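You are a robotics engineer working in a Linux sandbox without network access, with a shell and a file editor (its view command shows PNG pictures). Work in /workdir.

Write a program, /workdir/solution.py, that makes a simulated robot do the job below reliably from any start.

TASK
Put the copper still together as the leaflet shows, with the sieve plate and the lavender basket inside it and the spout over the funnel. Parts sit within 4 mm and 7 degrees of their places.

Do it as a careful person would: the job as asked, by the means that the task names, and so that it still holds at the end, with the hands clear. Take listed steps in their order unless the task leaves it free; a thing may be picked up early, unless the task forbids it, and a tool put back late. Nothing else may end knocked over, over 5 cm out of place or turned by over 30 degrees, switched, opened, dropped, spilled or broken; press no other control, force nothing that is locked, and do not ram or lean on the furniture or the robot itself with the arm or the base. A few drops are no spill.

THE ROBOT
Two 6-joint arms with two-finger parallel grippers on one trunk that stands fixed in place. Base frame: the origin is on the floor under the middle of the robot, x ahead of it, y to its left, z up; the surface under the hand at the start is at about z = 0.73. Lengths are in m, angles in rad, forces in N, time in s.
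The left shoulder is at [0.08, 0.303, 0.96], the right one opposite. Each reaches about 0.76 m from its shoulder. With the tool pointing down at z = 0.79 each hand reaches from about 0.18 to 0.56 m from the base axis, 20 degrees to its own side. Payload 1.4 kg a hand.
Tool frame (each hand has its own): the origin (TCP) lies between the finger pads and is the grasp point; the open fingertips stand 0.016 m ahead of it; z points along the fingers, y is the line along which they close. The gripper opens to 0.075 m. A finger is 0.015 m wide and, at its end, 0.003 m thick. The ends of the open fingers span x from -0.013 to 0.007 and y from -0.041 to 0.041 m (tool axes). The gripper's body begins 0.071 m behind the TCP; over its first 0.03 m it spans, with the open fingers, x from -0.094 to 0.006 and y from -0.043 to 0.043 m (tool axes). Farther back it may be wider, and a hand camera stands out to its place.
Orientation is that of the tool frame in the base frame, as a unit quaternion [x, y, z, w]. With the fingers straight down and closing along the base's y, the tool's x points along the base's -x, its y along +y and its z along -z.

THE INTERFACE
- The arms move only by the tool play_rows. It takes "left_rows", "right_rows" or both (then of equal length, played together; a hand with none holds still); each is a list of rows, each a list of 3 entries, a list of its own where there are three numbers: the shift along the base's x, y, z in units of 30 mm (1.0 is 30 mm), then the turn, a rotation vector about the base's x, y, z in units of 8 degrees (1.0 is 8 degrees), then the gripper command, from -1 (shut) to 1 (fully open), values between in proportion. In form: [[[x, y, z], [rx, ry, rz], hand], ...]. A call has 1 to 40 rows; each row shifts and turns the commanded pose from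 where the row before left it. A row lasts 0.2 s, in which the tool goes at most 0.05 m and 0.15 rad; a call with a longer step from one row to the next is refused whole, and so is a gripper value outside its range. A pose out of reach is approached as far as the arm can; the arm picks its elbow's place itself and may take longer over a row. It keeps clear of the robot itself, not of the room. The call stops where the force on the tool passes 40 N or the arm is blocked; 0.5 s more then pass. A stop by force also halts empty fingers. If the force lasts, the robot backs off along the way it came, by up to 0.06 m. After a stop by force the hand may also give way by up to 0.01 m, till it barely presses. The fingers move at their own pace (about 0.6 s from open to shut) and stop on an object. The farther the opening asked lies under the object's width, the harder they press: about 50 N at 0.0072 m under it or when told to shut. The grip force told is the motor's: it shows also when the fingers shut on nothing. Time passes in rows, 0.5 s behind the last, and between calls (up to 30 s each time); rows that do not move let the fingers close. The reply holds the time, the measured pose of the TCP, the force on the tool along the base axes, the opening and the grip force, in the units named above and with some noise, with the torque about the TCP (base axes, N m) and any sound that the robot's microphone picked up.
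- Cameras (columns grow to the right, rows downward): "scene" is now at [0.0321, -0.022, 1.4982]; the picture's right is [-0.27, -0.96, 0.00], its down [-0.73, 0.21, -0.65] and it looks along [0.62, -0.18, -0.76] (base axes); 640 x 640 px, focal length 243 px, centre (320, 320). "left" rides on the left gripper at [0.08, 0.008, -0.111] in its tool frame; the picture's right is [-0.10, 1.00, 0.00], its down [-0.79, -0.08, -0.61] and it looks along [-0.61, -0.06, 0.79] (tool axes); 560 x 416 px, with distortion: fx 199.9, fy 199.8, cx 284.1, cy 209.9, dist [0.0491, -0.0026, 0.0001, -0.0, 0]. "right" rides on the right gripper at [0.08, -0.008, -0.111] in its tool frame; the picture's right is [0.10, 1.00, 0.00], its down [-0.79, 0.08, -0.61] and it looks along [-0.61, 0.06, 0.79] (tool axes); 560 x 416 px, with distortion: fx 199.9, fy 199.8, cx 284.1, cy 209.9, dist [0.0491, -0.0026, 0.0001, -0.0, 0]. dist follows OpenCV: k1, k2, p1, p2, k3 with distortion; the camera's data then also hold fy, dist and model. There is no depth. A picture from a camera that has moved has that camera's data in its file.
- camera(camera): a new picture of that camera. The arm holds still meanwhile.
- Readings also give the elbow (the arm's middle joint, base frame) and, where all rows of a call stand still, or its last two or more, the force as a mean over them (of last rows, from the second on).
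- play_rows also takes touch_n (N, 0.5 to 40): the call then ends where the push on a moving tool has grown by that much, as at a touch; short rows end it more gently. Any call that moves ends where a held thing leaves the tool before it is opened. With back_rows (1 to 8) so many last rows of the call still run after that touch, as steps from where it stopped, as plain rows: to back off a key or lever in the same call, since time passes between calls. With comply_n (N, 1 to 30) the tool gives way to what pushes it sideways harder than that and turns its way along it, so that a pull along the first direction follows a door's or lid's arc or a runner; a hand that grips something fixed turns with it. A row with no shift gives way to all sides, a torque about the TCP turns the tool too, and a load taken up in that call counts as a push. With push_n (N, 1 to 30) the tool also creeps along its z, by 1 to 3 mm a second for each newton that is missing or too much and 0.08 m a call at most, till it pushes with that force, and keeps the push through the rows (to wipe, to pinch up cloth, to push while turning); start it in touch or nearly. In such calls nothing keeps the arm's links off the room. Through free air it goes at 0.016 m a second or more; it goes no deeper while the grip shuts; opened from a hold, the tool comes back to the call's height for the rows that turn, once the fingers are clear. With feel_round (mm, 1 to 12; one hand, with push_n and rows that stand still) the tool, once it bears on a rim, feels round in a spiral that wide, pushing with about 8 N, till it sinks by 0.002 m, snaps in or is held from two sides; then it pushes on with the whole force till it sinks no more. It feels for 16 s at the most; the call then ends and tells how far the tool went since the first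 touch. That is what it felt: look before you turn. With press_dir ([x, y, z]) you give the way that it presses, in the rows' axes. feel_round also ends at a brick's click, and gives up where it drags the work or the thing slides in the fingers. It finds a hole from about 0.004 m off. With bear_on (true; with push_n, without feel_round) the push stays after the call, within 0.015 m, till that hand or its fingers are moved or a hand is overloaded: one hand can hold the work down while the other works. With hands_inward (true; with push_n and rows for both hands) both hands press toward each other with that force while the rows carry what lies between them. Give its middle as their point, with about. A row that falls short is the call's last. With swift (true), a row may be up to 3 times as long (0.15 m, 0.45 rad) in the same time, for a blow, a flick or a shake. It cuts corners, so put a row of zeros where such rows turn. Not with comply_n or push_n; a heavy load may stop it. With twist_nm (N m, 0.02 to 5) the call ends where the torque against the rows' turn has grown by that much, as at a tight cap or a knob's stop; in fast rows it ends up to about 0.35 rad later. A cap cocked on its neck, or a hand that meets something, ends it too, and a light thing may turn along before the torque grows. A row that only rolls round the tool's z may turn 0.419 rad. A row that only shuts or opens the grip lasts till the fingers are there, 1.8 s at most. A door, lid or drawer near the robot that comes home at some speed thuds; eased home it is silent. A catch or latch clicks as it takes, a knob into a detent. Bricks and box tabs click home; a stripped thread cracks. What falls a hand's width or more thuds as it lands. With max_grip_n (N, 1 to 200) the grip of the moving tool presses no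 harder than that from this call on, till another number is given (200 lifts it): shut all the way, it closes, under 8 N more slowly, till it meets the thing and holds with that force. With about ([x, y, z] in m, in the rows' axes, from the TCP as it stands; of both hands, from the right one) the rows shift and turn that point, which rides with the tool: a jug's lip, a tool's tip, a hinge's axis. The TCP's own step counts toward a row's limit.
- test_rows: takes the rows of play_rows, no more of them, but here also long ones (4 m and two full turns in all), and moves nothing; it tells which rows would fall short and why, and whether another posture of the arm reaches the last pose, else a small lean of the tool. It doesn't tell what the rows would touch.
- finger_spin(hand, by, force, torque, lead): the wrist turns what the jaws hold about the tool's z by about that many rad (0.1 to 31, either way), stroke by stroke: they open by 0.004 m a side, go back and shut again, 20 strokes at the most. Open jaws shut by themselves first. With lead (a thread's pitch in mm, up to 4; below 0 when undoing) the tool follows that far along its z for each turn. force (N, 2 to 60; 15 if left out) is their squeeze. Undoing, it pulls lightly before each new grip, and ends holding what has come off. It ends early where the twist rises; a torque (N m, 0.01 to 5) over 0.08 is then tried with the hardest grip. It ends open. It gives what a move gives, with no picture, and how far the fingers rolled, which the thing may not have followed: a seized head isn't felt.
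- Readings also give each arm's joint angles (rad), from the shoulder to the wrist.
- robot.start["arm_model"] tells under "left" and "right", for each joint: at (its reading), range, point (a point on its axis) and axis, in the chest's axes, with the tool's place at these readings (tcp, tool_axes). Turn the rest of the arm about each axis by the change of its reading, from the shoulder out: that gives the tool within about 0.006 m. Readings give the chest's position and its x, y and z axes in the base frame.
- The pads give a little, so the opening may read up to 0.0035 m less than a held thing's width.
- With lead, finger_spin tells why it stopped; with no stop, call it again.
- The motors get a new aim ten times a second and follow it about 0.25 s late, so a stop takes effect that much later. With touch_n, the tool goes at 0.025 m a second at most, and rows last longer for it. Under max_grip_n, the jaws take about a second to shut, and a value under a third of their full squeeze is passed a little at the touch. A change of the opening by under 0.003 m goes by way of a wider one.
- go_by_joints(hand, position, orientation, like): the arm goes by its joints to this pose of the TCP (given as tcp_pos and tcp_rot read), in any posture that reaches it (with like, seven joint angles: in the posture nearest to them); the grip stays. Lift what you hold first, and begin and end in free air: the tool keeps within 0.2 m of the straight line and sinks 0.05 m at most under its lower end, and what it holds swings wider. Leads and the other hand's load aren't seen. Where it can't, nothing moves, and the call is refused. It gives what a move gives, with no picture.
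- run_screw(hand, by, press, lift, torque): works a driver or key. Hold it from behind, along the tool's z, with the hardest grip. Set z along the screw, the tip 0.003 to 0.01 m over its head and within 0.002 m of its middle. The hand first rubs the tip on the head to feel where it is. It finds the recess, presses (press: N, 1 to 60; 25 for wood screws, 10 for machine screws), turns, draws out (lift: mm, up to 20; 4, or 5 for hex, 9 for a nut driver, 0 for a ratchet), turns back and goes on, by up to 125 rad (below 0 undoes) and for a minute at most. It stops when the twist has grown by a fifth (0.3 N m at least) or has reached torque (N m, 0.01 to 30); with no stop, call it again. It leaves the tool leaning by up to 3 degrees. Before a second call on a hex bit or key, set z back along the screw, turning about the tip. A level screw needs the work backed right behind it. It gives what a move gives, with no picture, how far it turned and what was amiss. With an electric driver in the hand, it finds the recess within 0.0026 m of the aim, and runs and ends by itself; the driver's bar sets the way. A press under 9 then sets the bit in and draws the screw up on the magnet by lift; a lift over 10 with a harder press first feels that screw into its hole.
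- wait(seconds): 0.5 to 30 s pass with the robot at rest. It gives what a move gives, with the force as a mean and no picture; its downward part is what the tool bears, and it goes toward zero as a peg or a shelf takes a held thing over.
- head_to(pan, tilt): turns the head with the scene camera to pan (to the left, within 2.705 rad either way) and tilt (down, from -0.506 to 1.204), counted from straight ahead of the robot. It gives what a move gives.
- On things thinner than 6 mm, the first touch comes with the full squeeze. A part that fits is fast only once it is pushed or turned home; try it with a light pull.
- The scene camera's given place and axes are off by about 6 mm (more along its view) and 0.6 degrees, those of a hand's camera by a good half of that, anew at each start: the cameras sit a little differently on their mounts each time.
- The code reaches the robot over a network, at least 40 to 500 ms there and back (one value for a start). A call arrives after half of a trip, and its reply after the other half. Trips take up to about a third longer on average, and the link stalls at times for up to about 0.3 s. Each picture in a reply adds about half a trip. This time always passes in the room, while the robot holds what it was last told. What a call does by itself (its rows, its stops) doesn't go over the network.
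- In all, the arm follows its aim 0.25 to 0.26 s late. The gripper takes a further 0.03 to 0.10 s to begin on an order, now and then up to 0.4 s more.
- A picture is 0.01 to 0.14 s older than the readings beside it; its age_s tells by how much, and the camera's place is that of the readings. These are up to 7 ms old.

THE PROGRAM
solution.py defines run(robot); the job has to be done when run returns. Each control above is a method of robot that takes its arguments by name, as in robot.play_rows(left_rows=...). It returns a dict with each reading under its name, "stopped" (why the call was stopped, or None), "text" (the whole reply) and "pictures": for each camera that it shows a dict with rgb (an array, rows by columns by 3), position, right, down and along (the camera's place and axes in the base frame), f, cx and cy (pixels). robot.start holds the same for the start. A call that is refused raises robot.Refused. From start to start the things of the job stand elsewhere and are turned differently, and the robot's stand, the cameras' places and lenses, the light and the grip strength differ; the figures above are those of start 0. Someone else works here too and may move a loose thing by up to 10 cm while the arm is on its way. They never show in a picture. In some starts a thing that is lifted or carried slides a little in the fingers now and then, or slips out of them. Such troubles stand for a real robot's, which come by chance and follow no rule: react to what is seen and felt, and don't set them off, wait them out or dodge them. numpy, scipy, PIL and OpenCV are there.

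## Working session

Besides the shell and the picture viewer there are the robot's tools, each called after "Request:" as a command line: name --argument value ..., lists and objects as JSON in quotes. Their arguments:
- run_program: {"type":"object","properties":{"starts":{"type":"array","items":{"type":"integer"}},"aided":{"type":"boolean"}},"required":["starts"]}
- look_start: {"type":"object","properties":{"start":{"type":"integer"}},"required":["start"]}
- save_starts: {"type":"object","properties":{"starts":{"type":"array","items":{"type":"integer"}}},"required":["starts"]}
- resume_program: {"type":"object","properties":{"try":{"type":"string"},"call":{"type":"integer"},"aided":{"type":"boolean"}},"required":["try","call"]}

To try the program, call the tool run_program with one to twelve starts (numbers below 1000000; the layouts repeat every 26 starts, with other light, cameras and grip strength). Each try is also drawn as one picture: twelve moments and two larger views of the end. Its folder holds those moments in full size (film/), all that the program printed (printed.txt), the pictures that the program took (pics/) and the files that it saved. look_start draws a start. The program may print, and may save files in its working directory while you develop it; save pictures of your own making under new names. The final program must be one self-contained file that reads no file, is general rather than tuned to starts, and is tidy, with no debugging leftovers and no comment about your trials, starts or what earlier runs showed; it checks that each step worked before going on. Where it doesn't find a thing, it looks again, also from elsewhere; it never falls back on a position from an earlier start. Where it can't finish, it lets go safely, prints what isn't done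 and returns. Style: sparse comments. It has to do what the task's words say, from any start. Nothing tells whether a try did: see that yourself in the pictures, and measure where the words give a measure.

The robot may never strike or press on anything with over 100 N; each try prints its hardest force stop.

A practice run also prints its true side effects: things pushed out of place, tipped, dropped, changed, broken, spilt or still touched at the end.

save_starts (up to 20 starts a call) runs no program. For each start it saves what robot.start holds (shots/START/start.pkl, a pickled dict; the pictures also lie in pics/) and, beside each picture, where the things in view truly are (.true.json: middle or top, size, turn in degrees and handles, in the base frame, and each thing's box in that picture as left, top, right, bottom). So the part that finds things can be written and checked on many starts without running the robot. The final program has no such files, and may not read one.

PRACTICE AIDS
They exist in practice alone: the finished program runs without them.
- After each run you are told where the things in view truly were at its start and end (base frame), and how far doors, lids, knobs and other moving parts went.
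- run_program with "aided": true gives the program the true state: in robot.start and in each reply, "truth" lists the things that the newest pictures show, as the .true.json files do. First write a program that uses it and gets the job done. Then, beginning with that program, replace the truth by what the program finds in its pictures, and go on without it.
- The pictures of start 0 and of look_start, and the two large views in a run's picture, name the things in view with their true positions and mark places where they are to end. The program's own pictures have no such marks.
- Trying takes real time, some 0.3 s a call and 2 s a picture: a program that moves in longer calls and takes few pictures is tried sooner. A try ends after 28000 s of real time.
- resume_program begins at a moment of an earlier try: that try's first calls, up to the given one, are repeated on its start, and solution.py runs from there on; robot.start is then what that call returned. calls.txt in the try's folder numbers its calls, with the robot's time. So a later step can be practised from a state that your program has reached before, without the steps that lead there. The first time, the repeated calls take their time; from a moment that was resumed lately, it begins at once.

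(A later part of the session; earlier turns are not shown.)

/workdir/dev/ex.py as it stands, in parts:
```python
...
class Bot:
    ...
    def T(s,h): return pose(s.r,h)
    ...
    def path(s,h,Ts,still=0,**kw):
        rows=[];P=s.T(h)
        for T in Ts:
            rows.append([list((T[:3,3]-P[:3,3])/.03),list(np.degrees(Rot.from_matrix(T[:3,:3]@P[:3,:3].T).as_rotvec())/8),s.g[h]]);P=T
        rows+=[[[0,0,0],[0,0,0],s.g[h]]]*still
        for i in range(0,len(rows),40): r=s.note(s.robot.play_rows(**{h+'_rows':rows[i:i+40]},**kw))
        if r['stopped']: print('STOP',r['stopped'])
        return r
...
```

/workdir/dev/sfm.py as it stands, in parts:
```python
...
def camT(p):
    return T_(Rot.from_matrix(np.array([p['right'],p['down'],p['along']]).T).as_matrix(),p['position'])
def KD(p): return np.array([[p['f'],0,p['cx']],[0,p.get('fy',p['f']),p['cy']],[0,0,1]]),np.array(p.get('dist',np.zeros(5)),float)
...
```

Request:
run_program --starts '[0,15,13,14,17,19,16]' --aided true

```text
start 0: the program ran to its end; ended at 633 s after 309 calls; force stops 0; side effects: none; picture: runs/007_start0/film.png
truly, at the start (base frame, m): still base middle [0.547, -0.224, 0.741], turned -89.0 degrees; spirit burner middle [0.412, -0.117, 0.746], turned -32.0 degrees; stove ring middle [0.446, 0.219, 0.754], turned -94.0 degrees; copper boiler middle [0.575, 0.1, 0.773], turned -95.0 degrees; sieve plate middle [0.398, -0.047, 0.751], turned 150.0 degrees; copper column middle [0.469, 0.005, 0.764], turned -95.0 degrees; lavender basket middle [0.371, -0.203, 0.749], turned -60.0 degrees; onion helmet middle [0.566, -0.004, 0.766], turned -95.0 degrees; square pillar middle [0.37, -0.443, 0.773], turned -87.0 degrees; blue receiving flask middle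 [0.343, -0.655, 0.754], turned -134.0 degrees; porcelain funnel middle [0.654, -0.378, 0.745], turned 126.0 degrees; cooling bucket middle [0.518, -0.496, 0.781], turned -166.0 degrees; cooling coil middle [0.465, -0.638, 0.769], turned 104.0 degrees; swan neck middle [0.591, -0.499, 0.782], turned -87.0 degrees; thermometer middle [0.348, -0.301, 0.745], turned -158.0 degrees; boiler board middle [0.479, 0.056, 0.736], turned -95.0 degrees
truly, at the end (base frame, m): still base middle [0.547, -0.224, 0.741], turned -89.0 degrees; spirit burner middle [0.412, -0.117, 0.746], turned -32.0 degrees; stove ring middle [0.446, 0.219, 0.754], turned -94.0 degrees; copper boiler middle [0.575, 0.1, 0.773], turned -95.0 degrees; sieve plate middle [0.398, -0.047, 0.751], turned 150.0 degrees; copper column middle [0.469, 0.005, 0.764], turned -95.0 degrees; lavender basket middle [0.371, -0.203, 0.749], turned -60.0 degrees; onion helmet middle [0.566, -0.004, 0.766], turned -95.0 degrees; square pillar middle [0.37, -0.443, 0.773], turned -87.0 degrees; blue receiving flask middle [0.343, -0.655, 0.754], turned -134.0 degrees; porcelain funnel middle [0.654, -0.378, 0.745], turned 126.0 degrees; cooling bucket middle [0.518, -0.496, 0.781], turned -166.0 degrees; cooling coil middle [0.465, -0.638, 0.769], turned 104.0 degrees; swan neck middle [0.591, -0.499, 0.782], turned -87.0 degrees; thermometer middle [0.348, -0.301, 0.745], turned -158.0 degrees; cooler board middle [0.479, -0.506, 0.766], turned -87.0 degrees

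start 15: the program ran to its end; ended at 114 s after 64 calls; force stops 0; side effects: none; picture: runs/007_start15/film.png
truly, at the start (base frame, m): still base middle [0.403, -0.028, 0.741], turned -92.0 degrees; spirit burner middle [0.328, 0.279, 0.758], turned 80.0 degrees; stove ring middle [0.395, 0.39, 0.754], turned 89.0 degrees; copper boiler middle [0.477, 0.312, 0.773], turned -90.0 degrees; sieve plate middle [0.32, 0.38, 0.743], turned -91.0 degrees; copper column middle [0.283, 0.112, 0.756], turned -131.0 degrees; lavender basket middle [0.394, 0.275, 0.761], turned -77.0 degrees; onion helmet middle [0.477, 0.208, 0.766], turned -90.0 degrees; square pillar middle [0.311, -0.26, 0.773], turned -87.0 degrees; blue receiving flask middle [0.471, -0.465, 0.747], turned -173.0 degrees; porcelain funnel middle [0.255, -0.33, 0.741], turned -139.0 degrees; cooling bucket middle [0.352, -0.477, 0.765], turned -131.0 degrees; cooling coil middle [0.535, -0.141, 0.769], turned 82.0 degrees; swan neck middle [0.531, -0.318, 0.782], turned -87.0 degrees; thermometer middle [0.288, -0.103, 0.745], turned 33.0 degrees; boiler board middle [0.385, 0.26, 0.736], turned -90.0 degrees
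truly, at the end (base frame, m): still base middle [0.403, -0.028, 0.741], turned -92.0 degrees; spirit burner middle [0.328, 0.279, 0.758], turned 80.0 degrees; stove ring middle [0.395, 0.39, 0.754], turned 89.0 degrees; copper boiler middle [0.477, 0.312, 0.773], turned -90.0 degrees; sieve plate middle [0.32, 0.38, 0.743], turned -91.0 degrees; copper column middle [0.283, 0.112, 0.756], turned -131.0 degrees; lavender basket middle [0.394, 0.275, 0.761], turned -77.0 degrees; onion helmet middle [0.477, 0.208, 0.766], turned -90.0 degrees; square pillar middle [0.311, -0.26, 0.773], turned -87.0 degrees; blue receiving flask middle [0.471, -0.465, 0.747], turned -173.0 degrees; porcelain funnel middle [0.255, -0.33, 0.741], turned -139.0 degrees; cooling bucket middle [0.352, -0.477, 0.765], turned -131.0 degrees; cooling coil middle [0.535, -0.141, 0.769], turned 82.0 degrees; swan neck middle [0.531, -0.318, 0.782], turned -87.0 degrees; thermometer middle [0.288, -0.103, 0.745], turned 33.0 degrees; boiler board middle [0.385, 0.26, 0.736], turned -90.0 degrees

start 13: the program ran to its end; ended at 67 s after 40 calls; force stops 0; side effects: none; picture: runs/007_start13/film.png
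truly, at the start (base frame, m): still base middle [0.45, -0.02, 0.741], turned 162.0 degrees; spirit burner middle [0.387, 0.263, 0.758], turned 173.0 degrees; stove ring middle [0.404, 0.475, 0.754], turned 55.0 degrees; copper boiler middle [0.527, 0.362, 0.773], turned -90.0 degrees; sieve plate middle [0.567, 0.14, 0.743], turned -66.0 degrees; copper column middle [0.299, 0.156, 0.756], turned 98.0 degrees; lavender basket middle [0.482, 0.161, 0.749], turned -128.0 degrees; onion helmet middle [0.512, 0.472, 0.758], turned -175.0 degrees; square pillar middle [0.33, -0.19, 0.773], turned -90.0 degrees; blue receiving flask middle [0.626, -0.238, 0.747], turned -95.0 degrees; porcelain funnel middle [0.33, -0.25, 0.749], turned -90.0 degrees; cooling bucket middle [0.483, -0.423, 0.751], turned 22.0 degrees; cooling coil middle [0.483, -0.192, 0.785], turned 153.0 degrees; swan neck middle [0.547, -0.26, 0.782], turned -90.0 degrees; thermometer middle [0.341, -0.385, 0.745], turned 7.0 degrees; boiler board middle [0.435, 0.31, 0.736], turned -90.0 degrees
truly, at the end (base frame, m): still base middle [0.45, -0.02, 0.741], turned 162.0 degrees; spirit burner middle [0.387, 0.263, 0.758], turned 173.0 degrees; stove ring middle [0.404, 0.475, 0.754], turned 55.0 degrees; copper boiler middle [0.527, 0.362, 0.773], turned -90.0 degrees; sieve plate middle [0.567, 0.14, 0.743], turned -66.0 degrees; copper column middle [0.299, 0.156, 0.756], turned 98.0 degrees; lavender basket middle [0.482, 0.161, 0.749], turned -128.0 degrees; onion helmet middle [0.512, 0.472, 0.758], turned -175.0 degrees; square pillar middle [0.33, -0.19, 0.773], turned -90.0 degrees; blue receiving flask middle [0.626, -0.238, 0.747], turned -95.0 degrees; porcelain funnel middle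 [0.33, -0.25, 0.749], turned -90.0 degrees; cooling bucket middle [0.439, -0.415, 0.751], turned 24.0 degrees; cooling coil middle [0.483, -0.192, 0.785], turned 153.0 degrees; swan neck middle [0.547, -0.26, 0.782], turned -90.0 degrees; thermometer middle [0.341, -0.385, 0.745], turned 7.0 degrees; boiler board middle [0.435, 0.31, 0.736], turned -90.0 degrees

start 14: the program ran to its end; ended at 55 s after 36 calls; force stops 0; side effects: none; picture: runs/007_start14/film.png
truly, at the start (base frame, m): still base middle [0.312, 0.033, 0.741], turned 56.0 degrees; spirit burner middle [0.316, 0.334, 0.758], turned 4.0 degrees; stove ring middle [0.291, 0.41, 0.766], turned 94.0 degrees; copper boiler middle [0.587, 0.422, 0.765], turned -170.0 degrees; sieve plate middle [0.387, 0.366, 0.754], turned -145.0 degrees; copper column middle [0.306, 0.262, 0.764], turned -89.0 degrees; lavender basket middle [0.423, 0.262, 0.761], turned -108.0 degrees; square pillar middle [0.25, -0.185, 0.773], turned -90.0 degrees; blue receiving flask middle [0.494, -0.055, 0.754], turned 36.0 degrees; porcelain funnel middle [0.319, -0.41, 0.745], turned -68.0 degrees; cooling bucket middle [0.35, -0.224, 0.781], turned -163.0 degrees; cooling coil middle [0.373, -0.42, 0.755], turned 178.0 degrees; swan neck middle [0.467, -0.257, 0.782], turned -90.0 degrees; thermometer middle [0.204, -0.2, 0.745], turned -124.0 degrees; boiler board middle [0.31, 0.314, 0.736], turned -89.0 degrees; cooler board middle [0.355, -0.256, 0.766], turned -90.0 degrees
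truly, at the end (base frame, m): still base middle [0.312, 0.033, 0.741], turned 56.0 degrees; spirit burner middle [0.316, 0.334, 0.758], turned 4.0 degrees; stove ring middle [0.291, 0.41, 0.766], turned 94.0 degrees; copper boiler middle [0.587, 0.422, 0.765], turned -170.0 degrees; sieve plate middle [0.387, 0.366, 0.754], turned -145.0 degrees; copper column middle [0.306, 0.262, 0.764], turned -89.0 degrees; lavender basket middle [0.423, 0.262, 0.761], turned -108.0 degrees; onion helmet middle [0.188, 0.432, 0.76], turned -95.0 degrees; square pillar middle [0.25, -0.185, 0.773], turned -90.0 degrees; blue receiving flask middle [0.494, -0.055, 0.754], turned 36.0 degrees; porcelain funnel middle [0.319, -0.41, 0.745], turned -68.0 degrees; cooling bucket middle [0.35, -0.224, 0.781], turned -163.0 degrees; cooling coil middle [0.373, -0.42, 0.755], turned 178.0 degrees; swan neck middle [0.467, -0.257, 0.782], turned -90.0 degrees; thermometer middle [0.204, -0.2, 0.745], turned -124.0 degrees; boiler board middle [0.31, 0.314, 0.736], turned -89.0 degrees

start 17: the program ran to its end; ended at 69 s after 36 calls; force stops 0; side effects: none; picture: runs/007_start17/film.png
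truly, at the start (base frame, m): still base middle [0.479, -0.04, 0.741], turned 1.0 degrees; spirit burner middle [0.508, 0.105, 0.746], turned -103.0 degrees; stove ring middle [0.463, 0.41, 0.754], turned -108.0 degrees; copper boiler middle [0.653, 0.411, 0.765], turned -103.0 degrees; sieve plate middle [0.481, 0.166, 0.755], turned -122.0 degrees; copper column middle [0.326, 0.115, 0.756], turned -155.0 degrees; lavender basket middle [0.3, 0.277, 0.744], turned 55.0 degrees; onion helmet middle [0.581, 0.077, 0.758], turned 169.0 degrees; square pillar middle [0.38, -0.24, 0.773], turned -90.0 degrees; blue receiving flask middle [0.353, -0.451, 0.754], turned 161.0 degrees; porcelain funnel middle [0.623, -0.154, 0.745], turned 166.0 degrees; cooling bucket middle [0.457, -0.273, 0.781], turned 115.0 degrees; cooling coil middle [0.455, -0.448, 0.769], turned 88.0 degrees; swan neck middle [0.597, -0.31, 0.782], turned -90.0 degrees; thermometer middle [0.403, -0.16, 0.745], turned -136.0 degrees; cooler board middle [0.485, -0.31, 0.766], turned -90.0 degrees
truly, at the end (base frame, m): still base middle [0.479, -0.04, 0.741], turned 1.0 degrees; spirit burner middle [0.508, 0.105, 0.746], turned -103.0 degrees; stove ring middle [0.463, 0.41, 0.754], turned -108.0 degrees; copper boiler middle [0.653, 0.411, 0.765], turned -103.0 degrees; sieve plate middle [0.481, 0.166, 0.755], turned -122.0 degrees; copper column middle [0.326, 0.115, 0.756], turned -155.0 degrees; lavender basket middle [0.3, 0.277, 0.744], turned 55.0 degrees; onion helmet middle [0.581, 0.077, 0.758], turned 169.0 degrees; square pillar middle [0.38, -0.24, 0.773], turned -90.0 degrees; blue receiving flask middle [0.353, -0.451, 0.754], turned 161.0 degrees; porcelain funnel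 middle [0.623, -0.154, 0.745], turned 166.0 degrees; cooling bucket middle [0.457, -0.273, 0.781], turned 115.0 degrees; cooling coil middle [0.455, -0.448, 0.769], turned 88.0 degrees; swan neck middle [0.597, -0.31, 0.782], turned -90.0 degrees; thermometer middle [0.403, -0.16, 0.745], turned -136.0 degrees; cooler board middle [0.485, -0.31, 0.766], turned -90.0 degrees

start 19: the program ran to its end; ended at 128 s after 65 calls; force stops 0; side effects: none; picture: runs/007_start19/film.png
truly, at the start (base frame, m): still base middle [0.462, -0.18, 0.741], turned -93.0 degrees; spirit burner middle [0.276, 0.168, 0.745], turned 88.0 degrees; stove ring middle [0.457, 0.147, 0.766], turned 17.0 degrees; copper boiler middle [0.656, 0.211, 0.765], turned 31.0 degrees; sieve plate middle [0.32, 0.244, 0.743], turned 176.0 degrees; copper column middle [0.626, -0.053, 0.756], turned 107.0 degrees; lavender basket middle [0.59, -0.17, 0.749], turned 162.0 degrees; onion helmet middle [0.546, 0.053, 0.766], turned -87.0 degrees; square pillar middle [0.33, -0.39, 0.773], turned -90.0 degrees; blue receiving flask middle [0.631, -0.373, 0.747], turned -103.0 degrees; porcelain funnel middle [0.335, -0.289, 0.745], turned 141.0 degrees; cooling bucket middle [0.313, -0.605, 0.765], turned 11.0 degrees; cooling coil middle [0.345, -0.206, 0.769], turned 49.0 degrees; swan neck middle [0.547, -0.46, 0.782], turned -90.0 degrees; thermometer middle [0.282, -0.471, 0.745], turned -172.0 degrees; boiler board middle [0.452, 0.101, 0.736], turned -87.0 degrees
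truly, at the end (base frame, m): still base middle [0.462, -0.18, 0.741], turned -93.0 degrees; spirit burner middle [0.276, 0.168, 0.745], turned 88.0 degrees; stove ring middle [0.457, 0.147, 0.766], turned 17.0 degrees; copper boiler middle [0.656, 0.211, 0.765], turned 31.0 degrees; sieve plate middle [0.32, 0.244, 0.743], turned 176.0 degrees; copper column middle [0.626, -0.053, 0.756], turned 107.0 degrees; lavender basket middle [0.59, -0.17, 0.749], turned 162.0 degrees; onion helmet middle [0.546, 0.053, 0.766], turned -87.0 degrees; square pillar middle [0.33, -0.39, 0.773], turned -90.0 degrees; blue receiving flask middle [0.631, -0.373, 0.747], turned -103.0 degrees; porcelain funnel middle [0.335, -0.289, 0.745], turned 141.0 degrees; cooling bucket middle [0.313, -0.605, 0.765], turned 11.0 degrees; cooling coil middle [0.345, -0.206, 0.769], turned 49.0 degrees; swan neck middle [0.547, -0.46, 0.782], turned -90.0 degrees; thermometer middle [0.282, -0.471, 0.745], turned -172.0 degrees; cooler board middle [0.435, -0.46, 0.766], turned -90.0 degrees

start 16: the program ran to its end; ended at 603 s after 309 calls; force stops 0; side effects: none; picture: runs/007_start16/film.png
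truly, at the start (base frame, m): still base middle [0.376, -0.025, 0.741], turned -95.0 degrees; spirit burner middle [0.412, 0.226, 0.758], turned -32.0 degrees; stove ring middle [0.51, 0.328, 0.766], turned -149.0 degrees; copper boiler middle [0.659, 0.395, 0.765], turned -146.0 degrees; sieve plate middle [0.408, 0.299, 0.755], turned -92.0 degrees; copper column middle [0.371, 0.448, 0.756], turned -77.0 degrees; lavender basket middle [0.579, 0.234, 0.761], turned 21.0 degrees; onion helmet middle [0.526, 0.081, 0.758], turned -8.0 degrees; square pillar middle [0.33, -0.24, 0.773], turned -90.0 degrees; blue receiving flask middle [0.505, -0.402, 0.77], turned 16.0 degrees; porcelain funnel middle [0.446, -0.458, 0.745], turned 161.0 degrees; cooling bucket middle [0.466, -0.254, 0.781], turned -65.0 degrees; cooling coil middle [0.59, -0.054, 0.769], turned -170.0 degrees; swan neck middle [0.547, -0.31, 0.782], turned -90.0 degrees; thermometer middle [0.33, -0.365, 0.748], turned -90.0 degrees; cooler board middle [0.435, -0.31, 0.766], turned -90.0 degrees
truly, at the end (base frame, m): still base middle [0.376, -0.025, 0.741], turned -95.0 degrees; spirit burner middle [0.412, 0.226, 0.758], turned -32.0 degrees; stove ring middle [0.459, 0.291, 0.766], turned -135.0 degrees; copper boiler middle [0.659, 0.395, 0.765], turned -146.0 degrees; sieve plate middle [0.408, 0.299, 0.755], turned -92.0 degrees; copper column middle [0.371, 0.448, 0.756], turned -77.0 degrees; lavender basket middle [0.579, 0.234, 0.761], turned 21.0 degrees; onion helmet middle [0.526, 0.081, 0.758], turned -8.0 degrees; square pillar middle [0.33, -0.24, 0.773], turned -90.0 degrees; blue receiving flask middle [0.505, -0.402, 0.77], turned 16.0 degrees; porcelain funnel middle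 [0.446, -0.458, 0.745], turned 161.0 degrees; cooling bucket middle [0.466, -0.254, 0.781], turned -65.0 degrees; cooling coil middle [0.59, -0.054, 0.769], turned -170.0 degrees; swan neck middle [0.547, -0.31, 0.782], turned -90.0 degrees; thermometer middle [0.33, -0.365, 0.748], turned -90.0 degrees; cooler board middle [0.435, -0.31, 0.766], turned -90.0 degrees
```

```bash
cd /workdir; cat > dev/crops.py <<'E'
import sys,pickle,numpy as np,cv2
sys.path.insert(0,'/workdir/dev')
from sfm import camT,KD
out,S=sys.argv[1],int(sys.argv[2]);pats=sys.argv[3].split(',');ims=[]
for pat in pats:
  for d in sys.argv[4:]:
    L=pickle.load(open(f'runs/{d}/log.pkl','rb'))
    for i,e in enumerate(L):
        if pat not in e['tag']: continue
        t=[t for t in e['truth'] if t['name']==e['tag']]
        if not t: continue
        t=t[0];p=e['pic'];T=camT(p);K,D=KD(p);Y=T[:3,:3].T@(np.array(t['centre'])-T[:3,3]);r=np.linalg.norm(Y)
        z=Y/r;up=T[:3,:3].T@[0,0,1];x=np.cross(z,up);x/=np.linalg.norm(x);y=np.cross(z,x)
        f=S/2/((max(t['size'])*.62+.012)/r);Kn=np.array([[f,0,S/2],[0,f,S/2],[0,0,1]])
        m=cv2.initUndistortRectifyMap(K,D,np.array([x,y,z]),Kn,(S,S),cv2.CV_32FC1)
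        im=cv2.remap(p['rgb'][...,::-1],m[0],m[1],cv2.INTER_CUBIC);im=(255*(im/255)**.8).astype(np.uint8);cv2.putText(im,f'{d[4:]} {i}',(3,12),0,.45,(0,255,255),1);ims.append(im)
cols=1900//S;M=np.zeros((S*((len(ims)+cols-1)//cols),S*cols,3),np.uint8)
for k,i in enumerate(ims): M[k//cols*S:k//cols*S+S,k%cols*S:k%cols*S+S]=i
cv2.imwrite(out,M)
E
python3 dev/crops.py /tmp/a.png 270 burner,stove,boiler,sieve 007_start0 007_start16 007_start19
```

```text
(no output)
```

View /tmp/a.png

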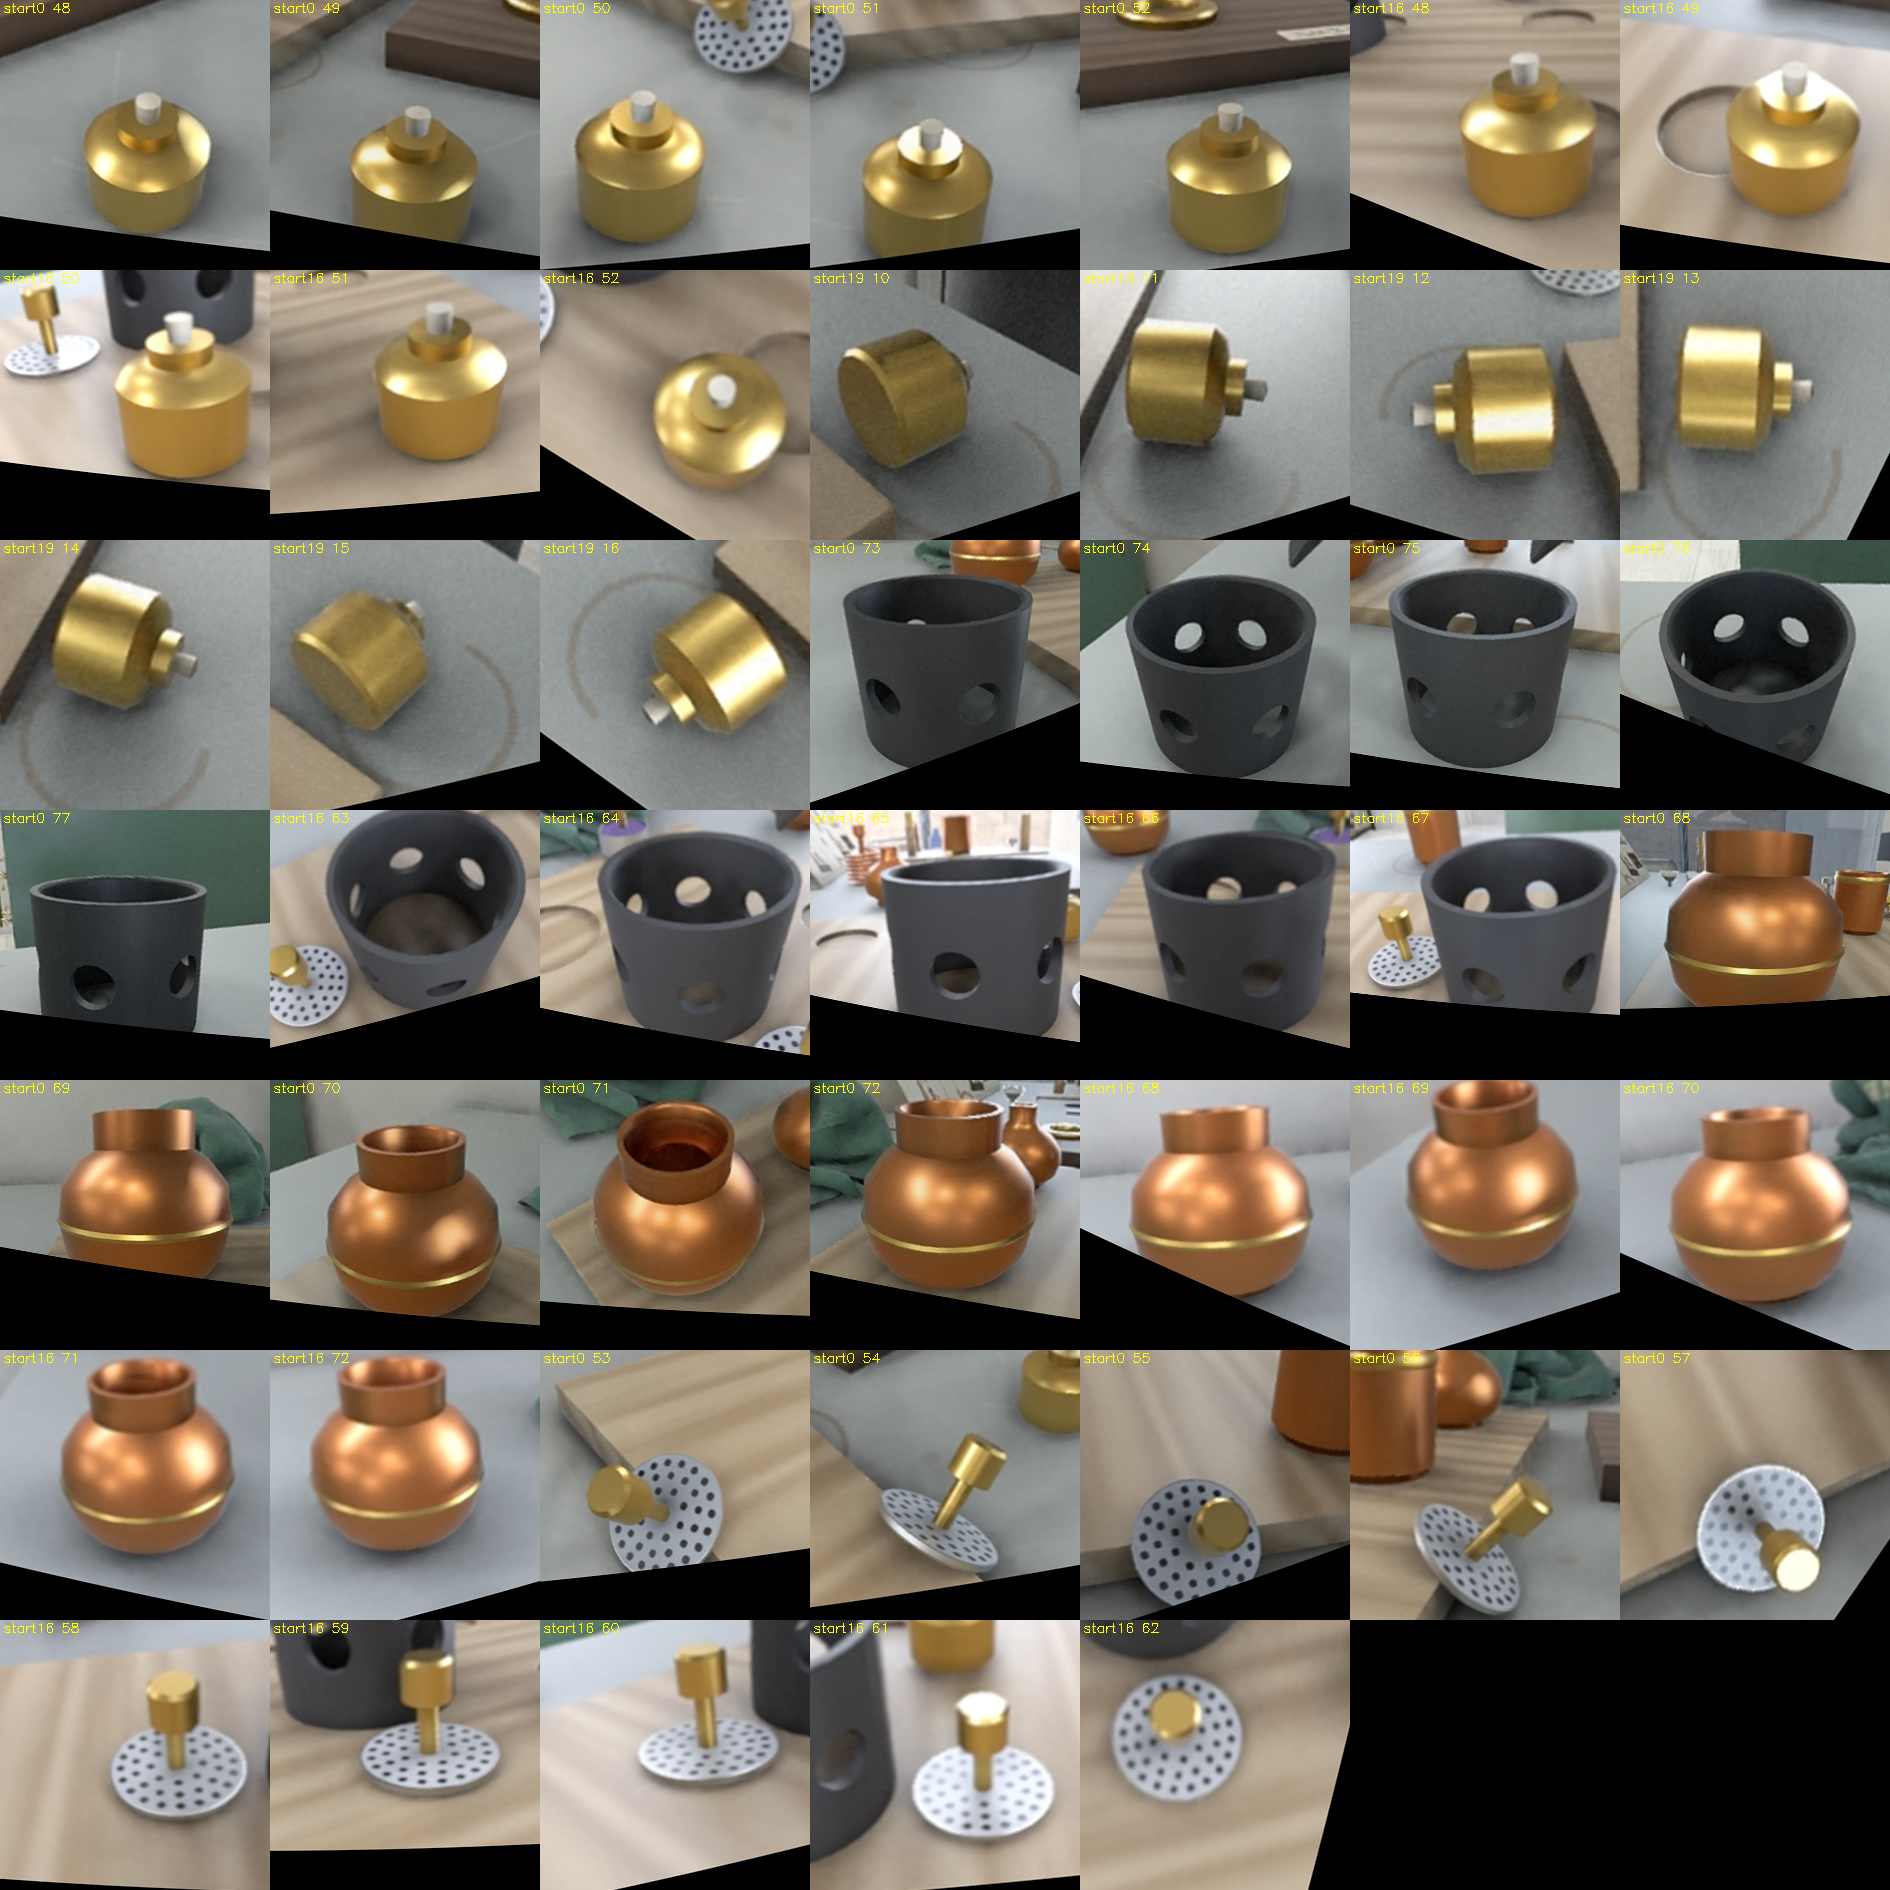

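```bash
cd /workdir; python3 dev/crops.py /tmp/a.png 270 column,basket,helmet,thermo 007_start16 007_start17; python3 dev/crops.py /tmp/b.png 270 flask,funnel,pillar 007_start0 007_start15;  python3 dev/crops.py /tmp/c.png 310 bucket,coil,swan 007_start16 007_start13 007_start14
```

```text
(no output)
```

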